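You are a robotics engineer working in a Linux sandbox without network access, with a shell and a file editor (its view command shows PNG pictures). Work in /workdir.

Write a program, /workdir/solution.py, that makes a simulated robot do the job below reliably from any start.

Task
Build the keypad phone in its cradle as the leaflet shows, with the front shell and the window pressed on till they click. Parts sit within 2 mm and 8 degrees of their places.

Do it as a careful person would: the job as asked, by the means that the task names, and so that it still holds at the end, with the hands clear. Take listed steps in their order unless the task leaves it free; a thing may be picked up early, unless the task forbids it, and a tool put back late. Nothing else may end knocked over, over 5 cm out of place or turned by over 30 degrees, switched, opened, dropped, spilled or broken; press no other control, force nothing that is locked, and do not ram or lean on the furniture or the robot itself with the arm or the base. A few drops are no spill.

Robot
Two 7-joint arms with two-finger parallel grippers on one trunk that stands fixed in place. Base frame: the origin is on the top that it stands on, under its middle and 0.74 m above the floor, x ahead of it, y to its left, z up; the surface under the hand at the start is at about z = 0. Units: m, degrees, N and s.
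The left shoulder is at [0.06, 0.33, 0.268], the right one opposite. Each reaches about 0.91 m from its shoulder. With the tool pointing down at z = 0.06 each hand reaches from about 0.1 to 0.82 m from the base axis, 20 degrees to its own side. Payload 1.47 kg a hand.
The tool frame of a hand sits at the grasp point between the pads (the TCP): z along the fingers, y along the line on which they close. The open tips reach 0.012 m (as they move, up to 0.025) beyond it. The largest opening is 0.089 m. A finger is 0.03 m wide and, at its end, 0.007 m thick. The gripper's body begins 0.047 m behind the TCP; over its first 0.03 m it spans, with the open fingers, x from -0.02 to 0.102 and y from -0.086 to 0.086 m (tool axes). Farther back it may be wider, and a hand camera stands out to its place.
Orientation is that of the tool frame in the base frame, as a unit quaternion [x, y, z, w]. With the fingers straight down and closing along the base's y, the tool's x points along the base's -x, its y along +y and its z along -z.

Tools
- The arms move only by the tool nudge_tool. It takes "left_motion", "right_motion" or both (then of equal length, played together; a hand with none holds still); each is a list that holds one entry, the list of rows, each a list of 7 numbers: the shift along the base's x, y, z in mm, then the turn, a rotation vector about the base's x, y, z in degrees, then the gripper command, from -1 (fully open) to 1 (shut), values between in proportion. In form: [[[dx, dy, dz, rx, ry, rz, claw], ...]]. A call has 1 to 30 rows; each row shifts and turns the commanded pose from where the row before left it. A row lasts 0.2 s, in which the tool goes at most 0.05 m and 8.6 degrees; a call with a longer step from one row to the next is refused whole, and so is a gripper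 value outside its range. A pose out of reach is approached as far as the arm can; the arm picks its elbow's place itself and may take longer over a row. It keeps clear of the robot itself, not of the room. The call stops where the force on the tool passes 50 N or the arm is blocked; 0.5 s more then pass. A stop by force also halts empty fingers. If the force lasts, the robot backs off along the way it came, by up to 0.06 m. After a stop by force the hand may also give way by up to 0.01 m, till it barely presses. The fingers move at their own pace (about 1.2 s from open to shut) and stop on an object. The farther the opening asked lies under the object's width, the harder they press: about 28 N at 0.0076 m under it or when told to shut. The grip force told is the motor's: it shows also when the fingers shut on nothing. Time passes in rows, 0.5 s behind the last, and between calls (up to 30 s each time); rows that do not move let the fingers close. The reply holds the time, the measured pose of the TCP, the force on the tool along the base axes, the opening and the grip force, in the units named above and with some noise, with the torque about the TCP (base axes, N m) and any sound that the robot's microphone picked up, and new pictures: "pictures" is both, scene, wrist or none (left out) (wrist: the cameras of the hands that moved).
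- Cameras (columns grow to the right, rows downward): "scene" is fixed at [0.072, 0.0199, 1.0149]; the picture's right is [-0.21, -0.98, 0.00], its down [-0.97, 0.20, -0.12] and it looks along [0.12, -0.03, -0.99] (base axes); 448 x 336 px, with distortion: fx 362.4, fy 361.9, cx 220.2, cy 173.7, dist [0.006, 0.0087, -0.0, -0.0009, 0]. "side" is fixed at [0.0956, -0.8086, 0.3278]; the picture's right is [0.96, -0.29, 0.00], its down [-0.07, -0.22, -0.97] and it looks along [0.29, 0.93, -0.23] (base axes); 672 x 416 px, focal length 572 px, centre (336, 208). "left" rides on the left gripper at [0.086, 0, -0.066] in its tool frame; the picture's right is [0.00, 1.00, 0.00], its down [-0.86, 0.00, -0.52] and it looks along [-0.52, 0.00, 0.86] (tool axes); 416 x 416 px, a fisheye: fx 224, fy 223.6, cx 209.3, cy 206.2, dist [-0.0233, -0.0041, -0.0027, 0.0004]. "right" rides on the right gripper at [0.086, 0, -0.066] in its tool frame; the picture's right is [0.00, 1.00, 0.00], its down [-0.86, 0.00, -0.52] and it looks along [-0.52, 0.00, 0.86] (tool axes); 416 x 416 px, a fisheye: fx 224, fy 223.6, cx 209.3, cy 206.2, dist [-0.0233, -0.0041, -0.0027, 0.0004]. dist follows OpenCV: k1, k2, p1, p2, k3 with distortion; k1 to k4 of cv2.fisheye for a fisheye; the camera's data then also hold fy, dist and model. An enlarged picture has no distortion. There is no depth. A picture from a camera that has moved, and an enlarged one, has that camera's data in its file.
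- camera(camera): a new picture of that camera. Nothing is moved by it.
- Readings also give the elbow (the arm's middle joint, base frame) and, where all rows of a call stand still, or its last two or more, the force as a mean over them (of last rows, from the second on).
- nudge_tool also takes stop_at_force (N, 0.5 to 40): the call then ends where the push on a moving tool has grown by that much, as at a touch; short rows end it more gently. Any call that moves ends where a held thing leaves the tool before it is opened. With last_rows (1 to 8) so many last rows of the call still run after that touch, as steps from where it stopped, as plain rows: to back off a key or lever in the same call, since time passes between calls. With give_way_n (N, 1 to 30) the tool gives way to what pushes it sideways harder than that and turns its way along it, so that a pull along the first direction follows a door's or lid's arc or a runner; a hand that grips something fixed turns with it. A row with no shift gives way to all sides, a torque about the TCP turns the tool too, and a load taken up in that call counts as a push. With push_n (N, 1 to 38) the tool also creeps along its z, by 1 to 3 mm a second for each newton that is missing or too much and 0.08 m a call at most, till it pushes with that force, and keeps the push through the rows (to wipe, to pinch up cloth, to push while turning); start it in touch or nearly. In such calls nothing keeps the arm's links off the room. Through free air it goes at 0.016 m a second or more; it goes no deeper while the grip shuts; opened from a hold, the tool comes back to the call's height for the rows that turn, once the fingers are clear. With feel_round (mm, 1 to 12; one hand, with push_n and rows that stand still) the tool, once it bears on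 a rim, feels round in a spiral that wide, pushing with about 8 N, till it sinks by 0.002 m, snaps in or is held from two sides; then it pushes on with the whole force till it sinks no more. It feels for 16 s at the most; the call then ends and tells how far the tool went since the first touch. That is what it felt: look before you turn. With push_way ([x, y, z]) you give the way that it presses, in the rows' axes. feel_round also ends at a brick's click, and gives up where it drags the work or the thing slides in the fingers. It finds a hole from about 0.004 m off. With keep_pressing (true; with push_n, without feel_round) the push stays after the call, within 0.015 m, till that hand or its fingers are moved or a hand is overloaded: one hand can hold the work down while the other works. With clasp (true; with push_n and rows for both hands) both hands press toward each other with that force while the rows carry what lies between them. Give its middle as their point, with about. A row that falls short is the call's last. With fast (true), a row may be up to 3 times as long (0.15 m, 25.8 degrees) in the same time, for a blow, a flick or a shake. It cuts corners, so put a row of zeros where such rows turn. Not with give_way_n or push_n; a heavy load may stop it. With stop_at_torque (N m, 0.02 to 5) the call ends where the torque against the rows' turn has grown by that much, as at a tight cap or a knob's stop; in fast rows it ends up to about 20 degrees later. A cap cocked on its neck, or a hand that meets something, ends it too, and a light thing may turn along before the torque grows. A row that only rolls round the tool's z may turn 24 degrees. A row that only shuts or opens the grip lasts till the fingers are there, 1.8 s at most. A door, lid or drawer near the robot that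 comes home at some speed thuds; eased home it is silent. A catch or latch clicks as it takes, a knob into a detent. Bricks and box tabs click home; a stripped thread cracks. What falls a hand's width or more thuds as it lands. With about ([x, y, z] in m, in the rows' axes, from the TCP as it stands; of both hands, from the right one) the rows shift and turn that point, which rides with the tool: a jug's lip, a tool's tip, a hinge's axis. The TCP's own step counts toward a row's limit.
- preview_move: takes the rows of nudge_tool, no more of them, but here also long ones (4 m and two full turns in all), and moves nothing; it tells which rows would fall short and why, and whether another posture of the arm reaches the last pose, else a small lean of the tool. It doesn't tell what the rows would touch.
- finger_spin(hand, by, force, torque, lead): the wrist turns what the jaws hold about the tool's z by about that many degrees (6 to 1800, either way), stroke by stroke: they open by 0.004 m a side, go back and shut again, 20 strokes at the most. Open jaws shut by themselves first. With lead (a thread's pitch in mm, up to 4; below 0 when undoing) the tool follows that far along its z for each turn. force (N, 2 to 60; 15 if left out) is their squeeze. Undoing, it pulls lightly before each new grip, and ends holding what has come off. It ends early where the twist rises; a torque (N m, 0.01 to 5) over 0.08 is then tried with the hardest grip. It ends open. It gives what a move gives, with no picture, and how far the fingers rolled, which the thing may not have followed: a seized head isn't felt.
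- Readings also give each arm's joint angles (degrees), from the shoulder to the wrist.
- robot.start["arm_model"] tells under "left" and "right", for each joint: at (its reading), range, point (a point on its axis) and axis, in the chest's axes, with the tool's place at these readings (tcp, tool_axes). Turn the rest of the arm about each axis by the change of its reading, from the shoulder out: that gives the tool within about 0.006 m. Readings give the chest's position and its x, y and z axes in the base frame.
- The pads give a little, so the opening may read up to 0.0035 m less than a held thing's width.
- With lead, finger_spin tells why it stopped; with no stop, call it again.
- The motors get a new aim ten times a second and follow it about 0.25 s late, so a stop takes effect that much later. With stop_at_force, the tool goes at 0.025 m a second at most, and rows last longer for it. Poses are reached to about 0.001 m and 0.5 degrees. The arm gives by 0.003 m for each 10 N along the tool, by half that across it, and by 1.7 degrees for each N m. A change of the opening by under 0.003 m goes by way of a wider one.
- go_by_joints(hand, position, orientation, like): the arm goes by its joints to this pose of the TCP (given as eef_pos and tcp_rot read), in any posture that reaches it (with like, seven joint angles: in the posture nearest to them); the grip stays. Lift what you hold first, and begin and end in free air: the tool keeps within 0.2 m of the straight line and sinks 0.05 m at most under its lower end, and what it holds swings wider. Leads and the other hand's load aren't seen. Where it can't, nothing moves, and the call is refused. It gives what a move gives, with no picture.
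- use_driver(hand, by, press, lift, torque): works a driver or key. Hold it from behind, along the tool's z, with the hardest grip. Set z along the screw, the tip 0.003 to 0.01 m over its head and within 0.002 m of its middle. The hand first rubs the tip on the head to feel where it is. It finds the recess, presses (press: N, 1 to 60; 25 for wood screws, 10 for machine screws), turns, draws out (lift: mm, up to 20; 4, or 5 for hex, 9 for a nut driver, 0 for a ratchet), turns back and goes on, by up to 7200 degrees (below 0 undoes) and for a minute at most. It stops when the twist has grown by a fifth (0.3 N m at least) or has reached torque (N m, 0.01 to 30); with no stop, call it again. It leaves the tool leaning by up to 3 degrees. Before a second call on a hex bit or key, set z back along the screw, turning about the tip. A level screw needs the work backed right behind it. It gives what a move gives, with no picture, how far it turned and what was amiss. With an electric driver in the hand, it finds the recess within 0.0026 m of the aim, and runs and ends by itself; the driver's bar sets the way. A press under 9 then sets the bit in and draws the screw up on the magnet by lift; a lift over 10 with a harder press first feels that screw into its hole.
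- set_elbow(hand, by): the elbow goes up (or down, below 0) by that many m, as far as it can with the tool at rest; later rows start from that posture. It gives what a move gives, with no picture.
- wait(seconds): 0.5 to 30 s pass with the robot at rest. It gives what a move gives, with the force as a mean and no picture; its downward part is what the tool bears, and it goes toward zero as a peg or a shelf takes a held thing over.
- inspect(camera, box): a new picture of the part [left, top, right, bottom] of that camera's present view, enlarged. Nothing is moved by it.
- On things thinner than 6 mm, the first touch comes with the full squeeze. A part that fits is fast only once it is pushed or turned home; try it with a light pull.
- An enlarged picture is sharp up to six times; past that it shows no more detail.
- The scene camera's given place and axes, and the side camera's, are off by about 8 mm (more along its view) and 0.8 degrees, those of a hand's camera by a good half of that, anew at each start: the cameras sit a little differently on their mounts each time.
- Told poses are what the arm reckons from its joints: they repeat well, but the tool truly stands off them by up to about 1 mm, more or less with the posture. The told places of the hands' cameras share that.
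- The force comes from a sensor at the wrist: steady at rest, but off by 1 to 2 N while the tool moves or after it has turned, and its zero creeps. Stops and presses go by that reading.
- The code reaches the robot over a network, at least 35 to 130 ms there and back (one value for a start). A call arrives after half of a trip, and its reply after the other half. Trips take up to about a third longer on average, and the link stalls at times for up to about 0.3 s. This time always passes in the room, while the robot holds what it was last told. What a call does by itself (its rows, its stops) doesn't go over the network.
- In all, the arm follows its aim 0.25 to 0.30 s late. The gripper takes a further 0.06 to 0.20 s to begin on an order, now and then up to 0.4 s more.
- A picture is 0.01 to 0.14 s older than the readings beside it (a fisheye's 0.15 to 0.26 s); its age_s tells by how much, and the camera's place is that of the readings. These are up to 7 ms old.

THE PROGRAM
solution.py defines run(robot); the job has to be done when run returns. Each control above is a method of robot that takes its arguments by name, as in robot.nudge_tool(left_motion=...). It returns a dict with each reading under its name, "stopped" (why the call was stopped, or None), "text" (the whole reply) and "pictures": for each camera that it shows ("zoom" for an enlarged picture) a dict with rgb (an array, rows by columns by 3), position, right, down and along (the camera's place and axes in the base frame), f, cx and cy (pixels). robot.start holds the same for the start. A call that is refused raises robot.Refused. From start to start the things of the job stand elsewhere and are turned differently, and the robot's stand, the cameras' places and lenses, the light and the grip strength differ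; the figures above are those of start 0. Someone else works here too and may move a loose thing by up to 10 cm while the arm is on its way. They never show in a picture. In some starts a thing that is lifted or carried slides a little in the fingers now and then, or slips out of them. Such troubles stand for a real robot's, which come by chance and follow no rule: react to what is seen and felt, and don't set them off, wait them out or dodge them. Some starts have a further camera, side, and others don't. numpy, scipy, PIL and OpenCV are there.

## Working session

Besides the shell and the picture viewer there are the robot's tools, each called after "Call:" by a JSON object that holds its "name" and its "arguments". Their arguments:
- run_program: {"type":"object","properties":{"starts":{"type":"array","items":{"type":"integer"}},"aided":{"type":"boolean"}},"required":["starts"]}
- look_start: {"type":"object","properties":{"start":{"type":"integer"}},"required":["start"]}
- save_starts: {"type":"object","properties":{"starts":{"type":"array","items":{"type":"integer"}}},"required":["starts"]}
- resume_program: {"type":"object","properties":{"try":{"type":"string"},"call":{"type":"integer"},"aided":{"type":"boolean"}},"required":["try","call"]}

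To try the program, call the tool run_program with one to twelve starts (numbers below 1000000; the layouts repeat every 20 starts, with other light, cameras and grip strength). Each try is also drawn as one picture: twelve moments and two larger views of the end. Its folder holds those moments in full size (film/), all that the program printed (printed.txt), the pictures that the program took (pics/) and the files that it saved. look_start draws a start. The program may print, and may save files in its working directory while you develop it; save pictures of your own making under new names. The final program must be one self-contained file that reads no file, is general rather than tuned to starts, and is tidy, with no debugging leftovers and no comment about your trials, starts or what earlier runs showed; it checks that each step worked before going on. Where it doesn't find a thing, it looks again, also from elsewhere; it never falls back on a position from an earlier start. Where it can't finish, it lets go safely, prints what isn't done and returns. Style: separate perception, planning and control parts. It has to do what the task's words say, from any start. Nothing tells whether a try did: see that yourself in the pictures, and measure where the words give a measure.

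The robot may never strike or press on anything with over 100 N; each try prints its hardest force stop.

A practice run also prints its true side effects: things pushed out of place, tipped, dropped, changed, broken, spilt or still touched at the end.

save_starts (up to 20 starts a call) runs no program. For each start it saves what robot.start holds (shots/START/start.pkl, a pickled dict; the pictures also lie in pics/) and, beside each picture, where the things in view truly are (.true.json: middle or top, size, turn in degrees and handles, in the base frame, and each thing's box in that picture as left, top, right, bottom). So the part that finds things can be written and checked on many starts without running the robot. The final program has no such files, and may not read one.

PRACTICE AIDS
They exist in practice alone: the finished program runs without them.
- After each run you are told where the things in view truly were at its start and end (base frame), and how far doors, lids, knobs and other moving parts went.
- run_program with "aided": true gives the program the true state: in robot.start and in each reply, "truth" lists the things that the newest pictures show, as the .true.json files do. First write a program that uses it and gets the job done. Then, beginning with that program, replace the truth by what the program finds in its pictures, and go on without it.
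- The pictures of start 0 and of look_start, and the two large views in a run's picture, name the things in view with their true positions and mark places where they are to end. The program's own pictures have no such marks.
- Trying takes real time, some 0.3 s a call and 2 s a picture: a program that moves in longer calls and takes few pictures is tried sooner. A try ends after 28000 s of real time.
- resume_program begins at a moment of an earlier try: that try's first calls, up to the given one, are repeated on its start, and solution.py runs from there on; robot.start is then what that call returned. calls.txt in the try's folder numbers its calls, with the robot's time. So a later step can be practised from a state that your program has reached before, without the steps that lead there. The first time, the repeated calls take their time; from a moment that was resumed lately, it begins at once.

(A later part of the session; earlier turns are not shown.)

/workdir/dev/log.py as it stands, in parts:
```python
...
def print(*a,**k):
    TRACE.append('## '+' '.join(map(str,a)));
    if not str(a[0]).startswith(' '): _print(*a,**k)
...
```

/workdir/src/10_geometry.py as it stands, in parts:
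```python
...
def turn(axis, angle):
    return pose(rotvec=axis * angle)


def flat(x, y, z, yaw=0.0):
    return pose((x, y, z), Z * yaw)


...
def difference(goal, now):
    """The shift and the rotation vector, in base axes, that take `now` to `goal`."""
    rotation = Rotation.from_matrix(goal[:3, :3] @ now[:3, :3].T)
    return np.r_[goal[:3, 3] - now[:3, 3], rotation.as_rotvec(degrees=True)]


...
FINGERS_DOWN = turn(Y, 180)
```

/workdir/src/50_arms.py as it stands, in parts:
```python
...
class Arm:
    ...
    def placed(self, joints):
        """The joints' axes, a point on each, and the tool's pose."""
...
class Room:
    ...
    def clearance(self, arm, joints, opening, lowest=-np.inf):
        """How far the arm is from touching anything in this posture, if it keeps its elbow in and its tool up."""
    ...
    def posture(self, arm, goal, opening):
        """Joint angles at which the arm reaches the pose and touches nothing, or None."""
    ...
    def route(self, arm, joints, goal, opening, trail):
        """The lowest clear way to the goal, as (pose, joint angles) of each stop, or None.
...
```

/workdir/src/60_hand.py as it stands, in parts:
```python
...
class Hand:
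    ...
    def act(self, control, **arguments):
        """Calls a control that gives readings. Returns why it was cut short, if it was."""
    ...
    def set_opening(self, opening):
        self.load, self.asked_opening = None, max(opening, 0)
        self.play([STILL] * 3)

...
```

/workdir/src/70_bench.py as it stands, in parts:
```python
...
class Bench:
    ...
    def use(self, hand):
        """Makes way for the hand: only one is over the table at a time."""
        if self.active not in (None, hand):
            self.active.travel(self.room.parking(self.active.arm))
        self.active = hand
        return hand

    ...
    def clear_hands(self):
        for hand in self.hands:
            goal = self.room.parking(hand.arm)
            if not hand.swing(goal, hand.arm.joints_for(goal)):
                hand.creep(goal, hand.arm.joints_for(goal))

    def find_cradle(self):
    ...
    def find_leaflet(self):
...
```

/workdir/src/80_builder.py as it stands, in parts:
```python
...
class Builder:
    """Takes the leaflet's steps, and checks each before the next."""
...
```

```bash
cd /workdir && cat dev/log.py dev/build.py dev/p.sh dev/lib.py dev/remeasure.py dev/planall.py dev/ed.py dev/t2.py dev/views.py; ls runs | tail -40
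```

```text
import pickle,time,sys
np.set_printoptions(suppress=True,linewidth=200,precision=2)
LOG=[];TRACE=[];T0=time.time();TRUTH={}
TN={'battery':'grey battery','display':'small display'}
def desc(T): return '%s y%.1f t%.1f'%(T[:3,3].round(1),yaw_of(T),tilt_of(T))
def tru(m):
    o=TRUTH.get(TN.get(m.name,m.name))
    return '' if o is None else 'TRUE %d,%d,%d y%d t%d'%(*np.round(np.array(o['centre'])*1000),o['yaw'],o['tilt'])
_print=print
def print(*a,**k):
    TRACE.append('## '+' '.join(map(str,a)));
    if not str(a[0]).startswith(' '): _print(*a,**k)
def wrap_(cls,name,after,before=None):
    f=getattr(cls,name)
    def g(self,*a,**k):
        if before: before(self,*a,**k)
        r=f(self,*a,**k)
        if after: after(r,self,*a,**k)
        return r
    setattr(cls,name,g)
def _call(r,h,c,**k):
    for o in r.get('truth') or []: TRUTH[o['name']]=o
    if c=='inspect': h.raw=r['pictures']['zoom'];return
    if c=='wait': return
    s=h.side;rows=k.get(s+'_motion',[[[0]*7]])[0]
    TRACE.append('%.0f %s %s %s %s pos %s F %s open %.1f/%.1f g%.0f %s %s'%(r['t'],s[0],c[:5],np.sum(rows,axis=0)[:3].round(1),{a:b for a,b in k.items() if a in('push_n','stop_at_force')} or '',(1000*np.array(r[s+'_eef_pos'])).round(1),r[s+'_ft_force'],1000*r[s+'_opening'],h.asked_opening,r[s+'_finger_force'],(r['stopped'] or '')[:75],r.get('heard') or ''))
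    if r.get('heard'): print('   heard',r['heard'])
wrap_(Hand,'call',_call)
def _view(v,h,centre,radius):
    LOG.append(dict(pic={k:h.raw[k] for k in('rgb','f','cx','cy')},camera=v.camera,tool=h.tool,opening=h.opening,side=h.side,centre=np.array(centre),radius=radius,truth=dict(TRUTH)))
wrap_(Hand,'view',_view)
_bf=best_fit;LAST=[0]
def best_fit(*a,**k):
    r=_bf(*a,**k);LAST[0]=r[1]
    if len(a)>3 and a[3]==(3,3,0,0.2,0.2,3):
        t=LOG[-1]['tool'];print('   v%d in hand %.2f'%(len(LOG)-1,r[1]),difference(inverse(t)@r[0],inverse(t)@a[2][0]).round(1),tru(a[1]),'exp',apply(a[2][0],a[1].top/2).round(1))
    if len(a[0])==1: LOG[-1].setdefault('fits',[]).append((a[1].name,a[2][0],r[0]))
    return r
_me=measure
def measure(*a):
    r=_me(*a);LAST[0]=r[1];return r
wrap_(Bench,'measure',lambda r,b,m,n:print('   v%d measured'%(len(LOG)-1),m.name,b.active.side,'%.2f'%LAST[0],'NONE near %s'%n[:3,3].round() if r is None else desc(r),tru(m)),lambda *a:LAST.__setitem__(0,0))
wrap_(Bench,'confirm',lambda r,b,h,m,T:print('   v%d confirm %.2f'%(len(LOG)-1,LAST[0]),difference(r,T)[[0,1,5]].round(1)))
wrap_(Bench,'sight_seat',lambda r,b,h,m,T:print('   v%d seat %.2f'%(len(LOG)-1,LAST[0]),difference(h.phone,h.old)[[0,1,5]].round(1)),lambda b,h,m,T:setattr(h,'old',h.phone))
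wrap_(Bench,'calibrate',lambda r,b,h:print('   v%d calibrated'%(len(LOG)-1),h.side,desc(h.phone)))
wrap_(Bench,'find_leaflet',lambda r,b:print('   v%d cradle'%(len(LOG)-1),desc(b.cradle),'leaflet',desc(b.room.leaflet)))
def _sv(r,b):
    out=[]
    for m in SEATS:
        o=TRUTH.get(TN.get(m.name,m.name))
        if m not in b.lying: out.append(m.name+' MISSING')
        elif o and np.linalg.norm(1000*np.array(o['centre'][:2])-b.lying[m][:2,3])>6: out.append(m.name+' OFF '+desc(b.lying[m])+tru(m))
    print('   v%d survey'%(len(LOG)-1),out,[desc(b.lying[m]) for m in PARTS_BOARDS if m in b.lying])
wrap_(Bench,'survey',_sv)
wrap_(Builder,'install',None,lambda b,m:print('   ===== %s t=%.0f real %.0f'%(m.name,b.bench.active.reply['t'],time.time()-T0)))
def _pl(r,b,m,*_):
    h,g=r;b.g=g;print('   plan',h.side,'cost %.1f w%.0f bite %.1f drop %.1f off %.0f tilt %.0f'%(g.cost,g.width,g.bite,g.drop,apply(inverse(g.tool),m.top)[0],180-tilt_of(g.tool)),g.seat_yaw)
wrap_(Builder,'plan',_pl)
def _fl(r,h,goal,step=1.0):
    if (step==1 or r) and sys._getframe(2).f_code.co_name!='touch': print('   feel',r,difference(h.tool,goal)[:3].round(1))
wrap_(Hand,'feel',_fl)
wrap_(Hand,'grip',lambda r,h,*a,**k:print('   grip %.1f %.0fN'%(h.opening,h.reply[h.side+'_finger_force']),k or ''))
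_tc=Builder.touch
def touch(*a):
    r=_tc(*a);print('   touch %.1f'%r);return r
Builder.touch=staticmethod(touch)
def _st(r,h,goal,s,u=9):
    if u<9: print('   settle',r,len(TRACE)-h.n0,difference(h.tool,goal)[:3].round(1))
wrap_(Hand,'settle',_st,lambda h,*a:setattr(h,'n0',len(TRACE)))
Mishap.__init__=lambda s,*a:(Exception.__init__(s,*a),print('   !',str(a[0])[:50]))[0]
wrap_(Builder,'coax',None,lambda b,h,m:print('coax',m.name,difference(b.bench.seat(h,m,like=b.bench.lying[m]),b.bench.lying[m]).round(1)))
wrap_(Bench,'is_at_seat',lambda r,b,h,m,w:w[0]==1.5 and print('   off',difference(b.seat(h,m,like=b.lying[m]),b.lying[m])[[0,1,5]].round(1)))
wrap_(Builder,'lay_down',lambda r,b,h,m,*a:print('laid down',m.name))
wrap_(Builder,'press_home',lambda r,b,h,m:print('   done',tru(m)))
wrap_(Hand,'creep',lambda r,h,g,j:print('   crept',(h.joints-j).round()),lambda h,g,j:print('   creep',h.side,desc(h.tool),desc(g)))
_run=run
def run(robot):
    try: _run(robot)
    finally:
        pickle.dump(LOG,open('views.pkl','wb'));open('trace.txt','w').write('\n'.join(TRACE)+'\n');_print('real',round(time.time()-T0))
import glob,sys
parts=[open(f).read().strip('\n') for f in sorted(glob.glob('/workdir/src/*.py'))]
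parts+=[open(f'/workdir/dev/{n}.py').read() for n in sys.argv[1:]]
open('/workdir/solution.py','w').write('\n\n\n'.join(parts).rstrip('\n')+'\n')
#!/bin/bash
# p.sh 014_22 [from] [to]
grep "^##" /workdir/runs/${1/_/_start}/trace.txt | cut -c3- | sed -n "/${2:-cradle}/,/${3:-ZZZZ}/p" | tr -s ' ' | sed 's/\[ /[/g; s/ \]/]/g' | awk '/=====|Trying|measured|Giving|survey|laid/{printf "\n"} {printf "%s;",$0}' | cut -c1-${W:-600}; echo
import glob,sys,pickle,time
sys.path.insert(0,'/workdir/dev')
for f in sorted(glob.glob('/workdir/src/*.py')): exec(compile(open(f).read(),f,'exec'))
from layouts import layout
np.set_printoptions(suppress=True,linewidth=200,precision=2)
def true_leaflet(s):
    o=layout(s)['leaflet'];return flat(*np.array(o['centre'][:2])*1000,0,o['yaw']+90)@pose((-96.5,0,0))@turn(Y,-55)
def arms_of(st):
    chest=frame(1000*np.array(st['chest position']),st['chest axes'])
    return [Arm(st['arm_model'][k],chest) for k in('left','right')]
def load(run):
    L=pickle.load(open(glob.glob('/workdir/runs/%s'%run.replace('_start','_').replace('_','_start'))[0]+'/views.pkl','rb'));V=[]
    for l in L:
        v=View(l['pic'],l['camera'],l['centre'],l['radius']);v.l=l;v.tool=l['tool']
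        for b in hand_outlines(l['opening']): v.hide(apply(l['tool'],b))
        V.append(v)
    return V
def draw(view,items,sc=2,reach=0.6):
    im=(view.rgb*(0.6+0.4*view.visible[...,None])*1.2).clip(0,255).astype(np.uint8)[...,::-1]
    im=cv2.resize(im,None,fx=sc,fy=sc,interpolation=cv2.INTER_CUBIC)
    for model,T in items:
        e=Edges(view,model,T,reach)
        for p,m in zip(view.project(apply(T,e.points)),e.misses(T)):
            cv2.circle(im,tuple(np.round((p+.5)*sc-.5).astype(int).tolist()),1,(0,255,0) if abs(m)<1 else (0,0,255),-1)
    return im
def show(ims,cols=3,out='a'):
    H=max(i.shape[0] for i in ims);W=max(i.shape[1] for i in ims);m=np.zeros((-(-len(ims)//cols)*H,min(cols,len(ims))*W,3),np.uint8)
    for k,i in enumerate(ims): m[k//cols*H:k//cols*H+i.shape[0],k%cols*W:k%cols*W+i.shape[1]]=i
    cv2.imwrite(f'/workdir/v/{out}.png',m)
NAMES={'back shell':BACK_SHELL,'vibration motor':MOTOR,'camera module':CAMERA,'loudspeaker':LOUDSPEAKER,'antenna block':ANTENNA,'grey battery':BATTERY,'earpiece':EARPIECE,'main board':MAIN_BOARD,'front shell':FRONT_SHELL,'display window':WINDOW,'small display':DISPLAY,'key mat':KEY_MAT}
def truth_of(s): return {NAMES[n]:flat(*np.array(o['centre'][:2])*1000,o['foot_top_z'][0]*1000,o['yaw']) for n,o in layout(s).items() if n in NAMES}
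def desc(T): return '%s y%.1f t%.1f'%(T[:3,3],yaw_of(T),tilt_of(T))
import re
BYNAME={m.name:m for m in SEATS}
def pairs(run):
    out=[];last=None
    for l in open(glob.glob('/workdir/runs/%s'%run.replace('_start','_').replace('_','_start'))[0]+'/printed.txt'):
        g=re.match(r' *\[view (\d+)',l)
        if g: last=int(g[1])
        g=re.match(r'measured ([a-z ]+) (left|right)',l)
        if g: out.append((BYNAME[g[1]],last-1))
    return out
exec(open('/workdir/dev/lib.py').read())
def cases(run):
    prev=None
    for l in open('/workdir/runs/%s/trace.txt'%run.replace('_','_start')):
        g=re.match(r'## +v(\d+) measured ([a-z ]+) (left|right) ([\d.]+) (.*)',l)
        if g: yield int(g[1]),BYNAME[g[2]],float(g[4]),g[5]
if __name__=='__main__':
  run=sys.argv[1];V=load(run);ids=list(map(int,sys.argv[2:]))
  for i,m,sup,rest in cases(run):
    if ids and i not in ids: continue
    vs=V[i-1:i+1] if sup>0 and V[i-1].radius==V[i].radius and np.linalg.norm(V[i-1].target-V[i].target)<25 else V[i:i+1]
    t=time.time();sc,ro=zip(*glimpses(vs[0],m,vs[0].target-m.top));t1=time.time()-t
    T,s=measure(vs,m,ro)
    print(i,m.name[:6],len(vs),'score %.2f t%d'%(sc[0],tilt_of(ro[0])),'sup %.2f'%s,desc(T),'| was %.2f'%sup,rest[-75:],'%.1f %.1f'%(t1,time.time()-t))
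exec(open('/workdir/dev/lib.py').read())
class R:
    Refused=Exception
def mk(s):
    r=R();r.start=pickle.load(open(f'/workdir/shots/{s}/start.pkl','rb'));b=Builder(r);B=b.bench;t=truth_of(s);L=layout(s)
    B.room.leaflet=true_leaflet(s);B.cradle=t[BACK_SHELL]
    for h in B.hands: h.phone=B.cradle
    B.active=B.hands[0]
    for m,T in t.items():
        if m is not BACK_SHELL: B.lying[m]=T
        if m in STANDS: B.lying[STANDS[m]]=flat(*T[:2,3],0,yaw_of(T))
    for m,k in zip(PARTS_BOARDS,('parts board L','parts board R')):
        if k in L: B.lying[m]=flat(*np.array(L[k]['centre'][:2])*1000,0,L[k]['yaw'])
    return b
if __name__=='__main__':
  for s in map(int,sys.argv[1:]):
    b=mk(s);B=b.bench;out=[];t0=time.time()
    for m in SEATS:
        if m in B.lying:
            T=B.lying[m];vs=''
            for h in B.by_ease(T[:3,3]):
                g=B.room.viewpoint(h.arm,h.tool,T[:3,3]+m.top,60,slant=-12)
                if g is not None:
                    v=R();v.camera=g@pose(CAMERA_ON_TOOL);g2=B.room.viewpoint(h.arm,g,T[:3,3]+m.top,60,earlier=[v],slant=33)
                    vs=h.side[0]+('1' if g2 is None else '');break
            try: h,g=b.plan(m,B.seat(B.active,m));out.append('%s %s>%s w%.0f b%.1f d%.1f o%.0f p%.0f%s'%(m.name[:3],vs or 'NOVIEW',h.side[0],g.width,g.bite,g.drop,apply(inverse(g.tool),m.top)[0],180-tilt_of(g.tool),' ASIDE'*(g.seat_yaw is None)))
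            except Mishap as e: out.append(str(e))
            B.lying.pop(m)
        b.pressing_pose(B.by_ease(B.cradle[:3,3])[0],m,B.seat(B.active,m))
        B.built[m]=inverse(B.cradle)@B.seat(B.active,m)
    print(s,round(time.time()-t0),' | '.join(out),flush=True)
def sub(f,a,b):
    import glob
    f=glob.glob('/workdir/src/%s*'%f)[0]
    s=open(f).read();assert s.count(a)==1,(f,a,s.count(a));open(f,'w').write(s.replace(a,b))
def between(f,a,b,new):
    import glob
    f=glob.glob('/workdir/src/%s*'%f)[0]
    s=open(f).read();i=s.index(a);j=s.index(b,i) if b else len(s);open(f,'w').write(s[:i]+new+s[j:])
def run(robot):
    b=Builder(robot);bench=b.bench
    bench.clear_hands();bench.find_cradle();bench.find_leaflet()
    hand=bench.by_ease(bench.cradle[:3,3])[0];bench.calibrate(hand);P=hand.phone
    out={}
    def sweep(name,opening,yaws,pitch,yc,os):
        hand.rise();hand.set_opening(opening);hand.play([STILL]*3);op=hand.opening
        def at_(o,yaw,h):
            T=P@flat(0,yc(o,op),0,yaw)@FINGERS_DOWN@turn(Y,pitch)@pose(-tip_reach(op)*Z)
            return moved(T,Z*(h+15*abs(np.sin(np.radians(pitch)))))
        yaw=[y for y in yaws if hand.can_reach(at_(0,y,0),op)][0]
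        hand.travel(hovering(at_(os[0],yaw,0)));res=[]
        for o in os:
            hand.settle(at_(o,yaw,3.5),0.4);t=hand.feel(at_(o,yaw,-8))
            d=P[:3,:3].T@difference(hand.tool,at_(o,yaw,0))[:3];res.append((o-d[1],d[2],t))
            hand.move(moved(hand.aim,Z*(5-d[2])))
        out[name]=res;print(name,' '.join('%.1f:%.2f%s'%(a,z,'' if t else '*') for a,z,t in sorted(res)))
    k=round(bench.cradle[1,3]/50)
    if k==0:
        sweep('outer',20,(0,180),0,lambda o,op:36+op/2+7-o,np.arange(9,-3,-.6))
        sweep('inner',84,(0,180),0,lambda o,op:36-op/2-o,np.arange(5,-1,-.4))
    elif k==2:
        sweep('outer15',20,(0,180),15,lambda o,op:36+op/2+7-o,np.arange(9,-3,-.6))
        sweep('inner15',84,(0,180),15,lambda o,op:36-op/2-o,np.arange(5,-1,-.4))
    else:
        sweep('side',20,(90,),0,lambda o,op:36+15-o,np.arange(9,-2,-.6))
        sweep('side2',20,(270,),0,lambda o,op:36+15-o,np.arange(9,-2,-.6))
import sys,pickle,cv2,numpy as np,glob
# views.py run ids... [run ids...] (a-b ranges) ; out v/a.png
ims=[]
for a in sys.argv[1:]:
    if '_' in a: L=pickle.load(open(glob.glob('/workdir/runs/%s*'%a.replace('_','_start',1).replace('startstart','start'))[0]+'/views.pkl','rb'));continue
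    if '-' in a: x,y=a.split('-');ids=range(int(x),min(int(y)+1,len(L)))
    else: ids=[int(a)]
    ims+=[(i,L[i]['pic']['rgb']) for i in ids]
n=len(ims);cols=min(n,4 if n<=12 else 6);S=416 if n<=3 else 330 if n<=12 else 260
m=np.zeros((-(-n//cols)*S,cols*S,3),np.uint8)
for k,(i,im) in enumerate(ims):
    im=cv2.resize(im[...,::-1],(S,S),interpolation=cv2.INTER_AREA);cv2.putText(im,str(i),(3,14),0,.5,(0,255,255))
    m[k//cols*S:k//cols*S+S,k%cols*S:k%cols*S+S]=im
cv2.imwrite('/workdir/v/a.png',m)
015_start25
015_start26
015_start27
015_start28
015_start29
015_start30
015_start31
015_start32
015_start38
016_start20
016_start21
016_start22
017_start21
017_start24
017_start27
017_start28
017_start30
017_start33
017_start34
017_start35
017_start36
017_start37
017_start38
017_start39
018_start28
018_start36
018_start37
018_start38
019_start21
019_start24
019_start25
019_start27
019_start30
019_start31
019_start33
019_start34
019_start35
019_start36
019_start39
019_start57
```

```bash
cd /workdir && for d in runs/01[3-9]_*; do n=$(grep -c "slipped out" $d/trace.txt 2>/dev/null); [ "$n" != "0" ] && [ -n "$n" ] && echo $d $n; done; for r in 019_start24 019_start33 019_start39; do echo == $r; grep -n -B4 -A1 "! the .* slipped" runs/$r/trace.txt | cut -c1-200; done
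```

```text
runs/015_start24 1
runs/019_start24 2
runs/019_start33 4
runs/019_start39 2
== 019_start24
276-446 r nudge [0. 0. 0.]  pos [330.1 246.   30.8] F [-0.1, -0.4, 0.3] open 34.0/28.0 g16  
277-##    grip 34.0 16N 
278-448 r nudge [ 0.   0.  32.2]  pos [330.  245.6  63. ] F [0.2, 0.1, -0.2] open 34.0/28.0 g16  
279-452 r go_by [0 0 0]  pos [298.5  51.9  64.8] F [0.1, -0.3, -0.5] open 27.5/28.0 g0 stopped (right hand): the held thing left the tool; the commanded pose is n 
280:##    ! the battery slipped out of the fingers
281-## Trying again: the battery slipped out of the fingers.
== 019_start33
267-442 l nudge [0. 0. 0.]  pos [429.6 305.8  30.9] F [0.1, -0.1, 0.4] open 34.0/28.0 g18  
268-##    grip 34.0 18N 
269-444 l nudge [ 0.   0.  32.1]  pos [429.4 306.5  62.8] F [0.1, 0.0, -0.2] open 34.0/28.0 g18  
270-447 l go_by [0 0 0]  pos [384.4 146.7  62.7] F [0.0, -0.2, -0.3] open 28.0/28.0 g0 stopped (left hand): the held thing left the tool; the commanded pose is no 
271:##    ! the battery slipped out of the fingers
272-## Trying again: the battery slipped out of the fingers.
--
319-528 l nudge [0. 0. 0.]  pos [192.1  20.2  26. ] F [0.0, -0.1, 0.2] open 34.0/28.0 g18  
320-##    grip 34.0 18N 
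321-530 l nudge [ 0.  0. 37.]  pos [191.9  20.1  63. ] F [0.3, 0.0, -0.3] open 34.0/28.0 g18  
322-532 l go_by [0 0 0]  pos [291.6  33.6  63.5] F [0.1, -0.2, 0.4] open 27.6/28.0 g0 stopped (left hand): the held thing left the tool; the commanded pose is no 
323:##    ! the battery slipped out of the fingers
324-## Trying again: the battery slipped out of the fingers.
== 019_start39
158-320 r nudge [0. 0. 0.]  pos [134.3 245.5  27.9] F [-0.1, -0.5, -0.2] open 14.0/8.0 g15  
159-##    grip 14.0 15N 
160-322 r nudge [ 0.   0.  35.1]  pos [134.5 245.8  63.1] F [0.7, -0.2, 0.2] open 14.0/8.0 g14  
161-325 r go_by [0 0 0]  pos [235.2 136.2  66. ] F [-0.3, -0.6, -0.6] open 8.4/8.0 g0 stopped (right hand): the held thing left the tool; the commanded pose is n 
162:##    ! the loudspeaker slipped out of the fingers
163-## Trying again: the loudspeaker slipped out of the fingers.
```

```bash
cd /workdir && W=330 dev/p.sh 019_33 "= vibr" "= main"; echo; W=330 dev/p.sh 019_39 "= vibr" | head -20;  echo; W=330 dev/p.sh 019_24 "= vibr" | head -24
```

```text
 ===== vibration motor t=112 real 628;
 v46 measured vibration motor right 0.91 [376.2 -24.5 0.] y162.4 t0.0 TRUE 377,-25,3 y-18 t0; plan right cost 3.6 w6 bite 4.2 drop 1.8 off -12 tilt 0 0; touch 0.1; v47 confirm 0.90 [0.1 0.2 0.1]; settle False 2 [0.5 -0.3 0.1]; grip 6.4 19N ; v48 in hand 1.00 [-0.4 -0.1 -0. 0. 0.2 0.1] TRUE 286,-24,40 y90 t0 exp [285. -23.8 40.3]
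 ===== camera module t=195 real 703;
 v54 measured camera module right 1.00 [154.5 253.1 0.] y76.9 t0.0 TRUE 156,253,3 y77 t0; plan right cost 6.4 w9 bite 3.9 drop 2.8 off 11 tilt 15 180; touch 0.3; v55 confirm 1.00 [-0.2 -0.2 0.]; settle False 1 [0.1 -0.5 0.1]; grip 8.8 16N ; v56 in hand 1.00 [-0.5 0. 0.1 0.3 -0.1 1.3] TRUE 301,-23,37 y89 t0 exp [299.9 -23. 36.6];
 ===== loudspeaker t=248 real 766;
 v62 measured loudspeaker right 0.96 [147.3 -33.9 0.] y172.8 t0.0 TRUE 148,-34,3 y173 t0; plan right cost 2.3 w22 bite 4.2 drop 1.8 off -2 tilt 0 0; touch 0.2; v63 confirm 0.99 [-0.2 0.1 -0.3]; settle False 1 [-0.1 -0.3 0.3]; grip 22.0 20N ; v64 in hand 0.94 [1.3 -0. -0. 0. 0.9 0.7] TRUE 293,-4,39 y-91 t0 exp [292. -3.9 39.9]; v
 ===== antenna block t=304 real 829;
 v70 measured antenna block right 0.99 [188.3 337.6 0.] y127.5 t0.0 TRUE 190,337,3 y-53 t0; plan right cost 14.1 w22 bite 3.9 drop 0.0 off 11 tilt 15 None; v71 confirm 0.88 [-0.2 -0.2 -0.2]; feel True [-0.1 -0.1 1.3]; grip 22.0 20N ; feel True [-0.3 0.1 3.9];
 laid down antenna block;
 v73 measured antenna block right 1.00 [212.7 19.2 0.] y127.3 t0.0 TRUE 213,20,3 y-53 t0; plan right cost 2.3 w7 bite 4.2 drop 2.3 off 0 tilt 0 0; touch 0.1; v74 confirm 1.00 [-0.1 0.2 -0.]; settle False 2 [-0.2 -0. -0.2]; grip 6.9 18N ; v75 in hand 0.84 [-0.2 0. 0. -0. -0.4 0.3] TRUE 293,69,40 y89 t0 exp [291.9 69.6 39.8]; v76 
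 ===== battery t=402 real 938;
 v81 measured battery left 0.99 [429.9 305.7 5.] y42.2 t0.0 TRUE 430,306,8 y42 t0; plan left cost 2.3 w34 bite 4.2 drop 2.3 off 0 tilt 0 0; touch 0.7; v82 confirm 0.98 [0.3 0.3 0.2]; settle False 6 [-0.8 0.1 0.2]; grip 34.0 18N ; ! the battery slipped out of the fingers;
 Trying again: the battery slipped out of the fingers.;
 v84 measured battery left 0.19 NONE near [407. 226. 0.] TRUE 389,149,8 y167 t0;
 v96 measured battery left 0.94 [388.4 148.9 5.] y166.9 t0.0 TRUE 389,149,8 y167 t0; plan left cost 10.5 w53 bite 4.2 drop 0.0 off 0 tilt 0 None; v97 confirm 0.94 [0.2 -0.3 0.1]; feel False [-0.1 -0.2 0.8]; grip 52.8 18N ; feel True [-0.3 -0.2 2.2];
 laid down battery;
 v99 measured battery left 0.99 [192.8 20.3 0.] y166.8 t0.0 TRUE 193,20,3 y167 t0; plan left cost 2.3 w34 bite 4.2 drop 2.3 off 0 tilt 0 0; touch 0.4; v100 confirm 0.95 [-0.5 -0.2 -0.]; settle False 1 [-0.2 0.2 0.2]; grip 34.0 18N ; ! the battery slipped out of the fingers;
 Trying again: the battery slipped out of the fingers.;
 v102 measured battery left 0.22 NONE near [242. 27. 0.] TRUE 281,34,18 y-100 t1;
 v114 measured battery left 0.22 NONE near [246. -172. 9.] TRUE 281,34,18 y-100 t1;
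 v116 measured battery left 0.56 [282. 40.8 16.1] y79.9 t0.0 TRUE 281,34,18 y-100 t1; plan left cost 2.3 w34 bite 4.2 drop 2.3 off 0 tilt 0 0; touch 0.5; v117 confirm 0.52 [-1. -7.2 -0.]; settle False 1 [-0.2 -0.3 0.1]; grip 34.0 20N ; v118 in hand 0.45 [-7.1 0.4 0. -0.1 0.5 1.2] TRUE 293,35,39 y90 t1 exp [292.6 34.8 40.]; v119 
 ===== main board t=606 real 1178;



 ===== vibration motor t=119 real 644;
 v46 measured vibration motor left 0.96 [425.9 9.2 0.] y39.3 t0.0 TRUE 426,9,3 y-141 t0; plan left cost 3.6 w6 bite 4.2 drop 1.8 off 12 tilt 0 180; touch 0.2; v47 confirm 0.85 [-0.2 0.1 0.2]; settle False 1 [-0.2 -0.1 0.2]; grip 6.4 5N ; v48 in hand 0.76 [-0.3 0.2 0. 0. 0.2 -0.1] TRUE 285,-24,40 y-90 t0 exp [285.1 -24.1 39.6]; v
 ===== camera module t=223 real 741;
 v54 measured camera module left 1.00 [445.9 78.7 0.] y-9.3 t0.0 TRUE 446,79,3 y-9 t0; plan left cost 5.7 w9 bite 4.0 drop 3.4 off 9 tilt 8 270; touch 0.0; v55 confirm 1.00 [1.6 -0.4 0.2]; settle False 1 [0.2 -0.2 0.3]; grip 8.8 16N ; v56 in hand 0.75 [-0.3 0.1 0. 0.1 -0.1 0.7] TRUE 301,-24,39 y179 t0 exp [300. -23.9 38.2]; v57 
 ===== loudspeaker t=280 real 803; ! the left arm has no clear way;
 v62 measured loudspeaker left 0.88 [135.6 240.3 0.] y21.0 t0.0 TRUE 136,240,3 y21 t0; plan right cost 8.4 w14 bite 3.9 drop 4.0 off 11 tilt 15 0; touch -0.1; v63 confirm 1.00 [0.4 0.3 -0.2]; settle False 1 [0.1 -0. -0.2]; grip 14.0 15N ; ! the loudspeaker slipped out of the fingers;
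 Trying again: the loudspeaker slipped out of the fingers.;
 v64 measured loudspeaker right 0.00 NONE near [186. 188. 0.] TRUE 186,208,7 y-26 t90;
 v75 measured loudspeaker right 0.00 NONE near [188. 210. 5.] TRUE 186,208,7 y-26 t90;
 v77 measured loudspeaker right 0.33 NONE near [318. 100. 5.] TRUE 186,208,7 y-26 t90;
 v78 measured loudspeaker right 0.00 NONE near [399. 178. 5.] TRUE 186,208,7 y-26 t90; ! go_by_joints was refused: it found no way there; n; creep right [320.3 93.6 74.5] y-126.9 t179.7 [100. 200. 345.] y0.0 t180.0; ! go_by_joints was refused: it found no way there; n; ! the right arm cannot get past the robot itself; ! go_by_jo
 v89 measured loudspeaker right 0.00 NONE near [-142. 108. 5.] TRUE 186,208,7 y-26 t90;
 v91 measured loudspeaker right 0.30 NONE near [265. 101. 5.] TRUE 186,208,7 y-26 t90; ! the right arm has no clear way; ! the right arm has no clear way; ! the right arm has no clear way; ! the left arm has no clear way; ! the left arm has no clear way; ! the left arm has no clear way; ! no hand can get a look at [-64. 7. 10.];
 v103 measured loudspeaker left 0.16 NONE near [-35. -334. 5.] TRUE 186,208,7 y-26 t90;
 v104 measured loudspeaker left 0.00 NONE near [274. -196. 5.] TRUE 186,208,7 y-26 t90;
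 v105 measured loudspeaker left 0.00 NONE near [309. -270. 5.] TRUE 186,208,7 y-26 t90;
 v117 measured loudspeaker left 0.23 NONE near [246. -429. 5.] TRUE 186,208,7 y-26 t90;
 v119 measured loudspeaker right 0.38 NONE near [295. -452. 5.] TRUE 186,208,7 y-26 t90;
 v121 measured loudspeaker right 0.33 NONE near [399. -429. 5.] TRUE 186,208,7 y-26 t90;


 ===== vibration motor t=110 real 616;
 v46 measured vibration motor right 0.79 [248.1 349.4 0.] y129.2 t0.0 TRUE 249,349,3 y-50 t0; plan right cost 3.6 w6 bite 4.2 drop 1.8 off -12 tilt 0 0; touch 0.1; v47 confirm 0.86 [-0.3 0.5 -0.2]; settle False 1 [0.1 -0.3 0.1]; grip 6.5 6N ; v48 in hand 0.97 [-0.1 -0.2 0. -0. 0.1 0.8] TRUE 285,-24,40 y89 t0 exp [284.9 -24.6 39.
 ===== camera module t=206 real 713;
 v54 measured camera module right 1.00 [212.6 193.7 0.] y41.6 t0.0 TRUE 213,193,3 y42 t0; plan right cost 5.7 w9 bite 4.0 drop 3.4 off 9 tilt 8 270; touch 0.1; v55 confirm 1.00 [0.7 0. -0.2]; settle False 1 [0.2 -0. 0.2]; grip 9.2 19N ; v56 in hand 1.00 [1.4 -0. -0.2 0.1 0.1 0.5] TRUE 301,-24,37 y180 t0 exp [300.3 -23.6 38.2]; v
 ===== loudspeaker t=259 real 777; ! go_by_joints was refused: it found no way there; n; creep right [300.6 -19.1 62.9] y0.0 t179.9 [143. 201.9 75.] y0.0 t180.0; ! go_by_joints was refused: it found no way there; n; ! the right arm cannot get past the robot itself; ! go_by_joints was refused: it found no way there; n; creep righ
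 v62 measured loudspeaker right 0.86 [199.3 303.2 0.7] y134.6 t4.8 TRUE 200,303,3 y-45 t0; plan right cost 10.7 w14 bite 4.0 drop 0.0 off 0 tilt 0 None; v63 confirm 0.93 [-0.2 -0.2 0.2]; feel False [0.1 0.7 1.4]; grip 14.0 16N ; feel True [-0. 0.4 4.1];
 laid down loudspeaker;
 v65 measured loudspeaker right 0.95 [212.4 20.7 0.] y134.2 t0.0 TRUE 213,20,3 y-46 t0; plan right cost 2.3 w22 bite 4.2 drop 1.8 off -2 tilt 0 0; touch 0.1; v66 confirm 1.00 [0.1 0.4 0.1]; settle False 2 [0.5 -0.3 -0.3]; grip 22.0 16N ; v67 in hand 0.98 [-0.2 -0.1 0. 0. -0.2 0.6] TRUE 293,-3,40 y89 t0 exp [292.7 -3.2 40.1]; v68
 ===== antenna block t=360 real 889;
 v73 measured antenna block right 0.99 [60.3 129.4 0.] y145.0 t0.0 TRUE 61,129,3 y145 t0; plan right cost 2.3 w7 bite 4.2 drop 2.3 off 0 tilt 0 0; touch 0.1; v74 confirm 1.00 [-0.2 -0.1 -0.1]; settle False 1 [0.2 0.3 -0.3]; grip 6.7 7N ; v75 in hand 0.83 [-0.4 -0. 0. 0. -0.5 0.2] TRUE 293,70,40 y-90 t0 exp [293.2 69.8 39.8]; v76
 ===== battery t=421 real 961;
 v81 measured battery right 0.86 [330.7 245.3 5.] y97.9 t0.0 TRUE 331,245,8 y98 t0; plan right cost 2.3 w34 bite 4.2 drop 2.3 off 0 tilt 0 0; touch 0.7; v82 confirm 0.79 [-0.4 0.6 -0.1]; settle False 1 [-0.3 -0.1 -0.1]; grip 34.0 16N ; ! the battery slipped out of the fingers;
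 Trying again: the battery slipped out of the fingers.;
 v84 measured battery right 0.05 NONE near [314. 149. 0.] TRUE 300,59,23 y-113 t14;
 v96 measured battery right 0.17 NONE near [385. 307. 5.] TRUE 300,59,23 y-113 t14;
 v98 measured battery right 0.15 NONE near [389. 216. 6.] TRUE 300,59,23 y-113 t14;
 v100 measured battery right 0.14 NONE near [343. 308. 4.] TRUE 300,59,23 y-113 t14; ! go_by_joints was refused: it found no way there; n; creep right [390.1 207.6 84.5] y0.0 t179.9 [100. 200. 345.] y0.0 t180.0; ! go_by_joints was refused: it found no way there; n; ! the right arm cannot get past the robot itself;
 v112 measured battery right 0.11 NONE near [315. 265. 5.] TRUE 300,59,23 y-113 t14;
 v114 measured battery right 0.33 NONE near [345. 178. 5.] TRUE 300,59,23 y-113 t14;
 v116 measured battery right 0.17 NONE near [315. 253. 5.] TRUE 300,59,23 y-113 t14; ! the right arm has no clear way; ! the right arm has no clear way; ! the right arm has no clear way; ! the right arm has no clear way; ! no hand can get a look at [-36. -292. 10.];
 v127 measured battery right 0.13 NONE near [-50. -281. 5.] TRUE 300,59,23 y-113 t14; ! the right arm has no clear way; ! the right arm has no clear way; ! the right arm has no clear way; ! no hand can get a look at [-95. -307. 10.];
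 v128 measured battery right 0.20 NONE near [-107. -294. 5.] TRUE 300,59,23 y-113 t14; ! go_by_joints was refused: it found no way there; n; creep right [-184.9 -377.8 84.] y180.0 t179.9 [260. -58.2 83.6] y0.0 t180.0; crept [-2. 0. 2. -0. 0. 0. -0.];
 v130 measured battery right 0.19 NONE near [338. 26. 5.] TRUE 300,59,23 y-113 t14;
```

```bash
cd /workdir && for d in runs/01[3-9]_*; do n=$(cat $d/trace.txt $d/printed.txt 2>/dev/null| grep -c "left the tool"); [ "$n" != "0" ] && echo $d $n; done; grep -h "in hand" runs/01[4-9]_*/trace.txt | wc -l; for d in runs/01[4-9]_*; do grep -h "in hand" $d/trace.txt 2>/dev/null | awk -v d=$d '{gsub(/[\[\]]/," "); if ($6>1.9||$6<-1.9||$9>2||$9<-2||$10>2||$10<-2) print d,$0}' | cut -c1-170; done; grep -h "refused" runs/019_start*/trace.txt runs/019_start*/printed.txt| sort | uniq -c | sort -rn | head; grep -h -i "refus" runs/019_start39/calls.txt | head -5 | cut -c1-400
```

```text
runs/013_start22 18
runs/013_start25 2
runs/013_start38 3
runs/013_start40 5
runs/014_start25 1
runs/015_start24 1
runs/015_start26 2
runs/015_start28 1
runs/015_start32 1
runs/018_start36 1
runs/019_start24 1
runs/019_start33 2
runs/019_start39 1
275
runs/019_start33 ##    v118 in hand 0.45  -7.1  0.4  0.  -0.1  0.5  1.2  TRUE 293,35,39 y90 t1 exp  292.6  34.8  40.  
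runs/019_start35 ##    v61 in hand 0.44  -2.   0.2 -0.1 -0.2 -0.1 -1.5  TRUE 301,-124,39 y180 t0 exp   300.6 -124.1   38.5 
    164 ##    ! go_by_joints was refused: it found no way there; n
```

```bash
cd /workdir && for r in 013_start22 014_start25 015_start24 015_start26 015_start28 015_start32 018_start36; do echo == $r; cat runs/$r/trace.txt runs/$r/printed.txt 2>/dev/null | grep -B2 "left the tool" | cut -c1-150 | head -30; done; tail -3 runs/019_start39/calls.txt | cut -c1-300; grep -n -i "no way" -r runs/019_start39/*.txt | head -2 | cut -c1-500
```

```text
== 013_start22
plan left 2.6777777777777736 9.0 0.09999999999999654 [-12.    0.   22.2] 0.0 True
pick False [ 0.79 -0.6   1.01  0.19 -0.18 -0.02] 0.0 18.3 [-1.5, 0.0, 4.7]
   [ stopped in row 3 (left hand): the held thing left the tool; the commanded pose is now the measured one [] ['truth'] ]
--
plan left 2.6777777777777807 9.0 0.10000000000000364 [-12.    0.   22.2] 0.0 True
pick False [-0.    0.04  1.49  0.19 -0.18 -0.05] 0.0 5.7 [-0.4, -0.4, 3.8]
   [ stopped in row 3 (left hand): the held thing left the tool; the commanded pose is now the measured one [] ['truth'] ]
--
plan left 2.6777777777777736 9.0 0.09999999999999654 [-12.    0.   22.2] 0.0 True
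pick False [-0.26  0.03 -0.32  0.   -0.   -0.16] 8.7 16.2 [-0.1, -0.1, 0.1]
   [swing the left arm was stopped: stopped (left hand): the held thing left the tool; the commanded pose is now the measured one [ 40.7  -7.3   2.2 1
the left arm was stopped: stopped (left hand): the held thing left the tool; the commanded pose is now the measured one
--
plan left 4.3000000000000025 6.4 3.500000000000002 [-0.   -0.   22.16] 0.0 True
pick False [-0.31  0.31  0.29 -0.06 -0.15 -0.03] 6.5 22.8 [-0.2, -0.2, 0.5]
   [swing the left arm was stopped: stopped (left hand): the held thing left the tool; the commanded pose is now the measured one [ 48.7  -2.4  -0.5 1
the left arm was stopped: stopped (left hand): the held thing left the tool; the commanded pose is now the measured one
--
plan left 1.4493827160493788 22.0 0.09999999999999654 [-2.   -0.   22.22] 0.0 True
pick False [-0.1  -1.13  0.34  0.16  0.04 -0.14] 22.0 13.2 [-0.1, -0.2, 0.2]
   [ stopped in row 5 (left hand): the held thing left the tool; the commanded pose is now the measured one [] ['truth'] ]
--
plan left 3.4 14.0 2.6 [ 0.    0.   22.29] 0.0 True
pick False [ 0.21 -0.14 -0.2  -0.14  0.08 -0.01] 13.899999999999999 14.5 [0.3, 0.1, 0.2]
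   [swing the left arm was stopped: stopped (left hand): the held thing left the tool; the commanded pose is now the measured one [  43.9   -7.4    1.
the left arm was stopped: stopped (left hand): the held thing left the tool; the commanded pose is now the measured one
--
plan left 0.8999999999999964 7.0 0.09999999999999654 [-0.    0.   22.17] 0.0 True
pick False [ 0.4  -0.52  1.32 -0.01  0.16  0.05] 0.0 18.7 [-1.0, 1.7, 6.2]
   [ stopped in row 3 (left hand): the held thing left the tool; the commanded pose is now the measured one [] ['truth'] ]
== 014_start25
##    feel True [ 0.3 -0.6  0.6]
264 r nudge [0. 0. 0.]  pos [286.5 -23.6  46.9] F [-0.3, -0.3, 6.3] open 10.9/10.5 g0  
265 r nudge [0. 0. 0.]  pos [285.9 -24.1  44.9] F [0.1, 0.2, 0.0] open 5.5/7.0 g0 stopped in row 2 (right hand): the held thing left the tool; the com
== 015_start24
##    grip 22.0 16N 
313 r nudge [ 0.   0.  35.8]  pos [197.6 305.2  63.2] F [-0.1, 0.0, 0.0] open 22.0/16.0 g16  
315 r go_by [0 0 0]  pos [294.1  13.8  65.3] F [0.1, 0.0, -0.3] open 16.5/16.0 g0 stopped (right hand): the held thing left the tool; the commanded po
== 015_start26
## Trying again: the fingers did not get hold of the earpiece.
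529 r nudge [0. 0. 0.]  pos [213.6 -80.9  31.6] F [0.5, 1.4, 3.1] open 0.0/4.0 g3  
530 r nudge [ 0.   0.  31.4]  pos [213.3 -81.3  39.3] F [0.1, 0.8, 0.4] open 2.9/4.0 g0 stopped in row 3 (right hand): the held thing left the tool; t
--
## Trying again: the fingers did not get hold of the earpiece.
572 r nudge [0. 0. 0.]  pos [213.2 -80.6  31.5] F [0.8, 1.9, 2.7] open 0.0/4.0 g2  
573 r nudge [ 0.   0.  31.5]  pos [213.  -82.8  36.3] F [0.1, -0.3, 0.0] open 2.9/4.0 g0 stopped in row 3 (right hand): the held thing left the tool; 
== 015_start28
##    feel False [-0.3  0.1  1. ]
576 r nudge [0. 0. 0.]  pos [304.4 135.7  44.1] F [-0.3, 0.2, 1.4] open 33.8/31.5 g6  
577 r nudge [0. 0. 0.]  pos [304.1 136.2  45.1] F [-0.7, -0.1, 1.3] open 27.7/28.0 g0 stopped in row 2 (right hand): the held thing left the tool; the
== 015_start32
## Trying again: the fingers did not get hold of the earpiece.
666 l nudge [0. 0. 0.]  pos [ 383.1 -165.5   28.9] F [0.0, -0.4, 2.5] open 0.0/4.0 g22  
667 l nudge [ 0.   0.  34.1]  pos [ 382.3 -164.9   35.6] F [-0.3, -0.5, 0.3] open 3.9/4.0 g0 stopped in row 3 (left hand): the held thing left the too
== 018_start36
513 r nudge [-2.1  3.5 -5.6] {'stop_at_force': 3} pos [ 30.5 221.9  28.5] F [0.2, -0.1, 0.2] open 20.5/20.5 g0 stopped in row 6 (right hand): the forc
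##    feel True [ 0.9 -0.8  1.5]
515 r nudge [0. 0. 0.]  pos [ 30.5 221.7  28.4] F [0.0, -0.1, 0.3] open 9.7/10.5 g0 stopped in row 3 (right hand): the held thing left the tool; the c
1155 1452.4 s inspect
1156 1454.8 s nudge_tool
1157 1457.3 s go_by_joints
runs/019_start39/trace.txt:176:##    ! go_by_joints was refused: it found no way there; n
runs/019_start39/trace.txt:184:##    ! go_by_joints was refused: it found no way there; n
```

```bash
cd /workdir && cat > dev/t3.py <<'EOF'
def run(robot):
    import pickle,time
    b=Builder(robot);bench=b.bench;room=bench.room;t0=time.time()
    bench.clear_hands();bench.find_cradle();bench.find_leaflet()
    seed=int(abs(robot.start['left_eef_pos'][0])*1e4);rng=np.random.default_rng(seed)
    out=[]
    for hand in bench.hands:
        bench.use(hand);hand.set_opening(40);sg=-np.sign(hand.arm.shoulder[1]);n=0;t1=time.time()
        other=[h for h in bench.hands if h is not hand][0]
        def go(T,j):
            try:
                hand.act("go_by_joints", hand=hand.side, position=(T[:3, 3] / 1000).tolist(),orientation=Rotation.from_matrix(T[:3, :3]).as_quat().tolist(), like=j.tolist());hand.aim=T;why=None
            except Refusal as e: why=str(e)
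            out.append(dict(side=hand.side,T=T,j=j,now=hand.joints,why=why,other=np.array(hand.reply[other.side+'_joint angles']),stopped=hand.reply['stopped']))
            return why
        while time.time()-t1<330:
            T=flat(rng.uniform(0,230),sg*rng.uniform(100,420),rng.choice([63,63,75,120,345]),rng.uniform(0,360))@FINGERS_DOWN@turn(Y,rng.choice([0,0,-15,15,30]))
            j=hand.posture(T)
            if j is None or room.clearance(hand.arm,j,40)>50: continue
            stops=room.route(hand.arm,hand.joints,T,40,hand.trail)
            if stops is None: continue
            for S,js in stops:
                why=go(S,js)
                if why:
                    k=2+int(np.linalg.norm(difference(S,hand.tool)/(25,25,25,15,15,15)))
                    for q in np.linspace(hand.joints,js,k)[1:]:
                        P=hand.arm.placed(q)[2];why=go(P,q);out[-1]['small']=True
                        if why:
                            d=difference(P,hand.tool)
                            r=robot.preview_move(**{hand.side+'_motion':[[[*map(float,d/4),0.1]]*4]});out[-1]['preview']=r['text']
                            if n<3: print(hand.side,P[:3,3].round(),why,'||',r['text'][:500])
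                            n+=1
                            break
                    if why: break
                hand.trail=[*hand.trail[-4:],(S,js)]
        print(hand.side,len(out),n)
    pickle.dump((out,{k:v for k,v in robot.start.items() if k!='pictures'}),open('ref.pkl','wb'))
EOF
python3 dev/build.py t3
```

```text
(no output)
```

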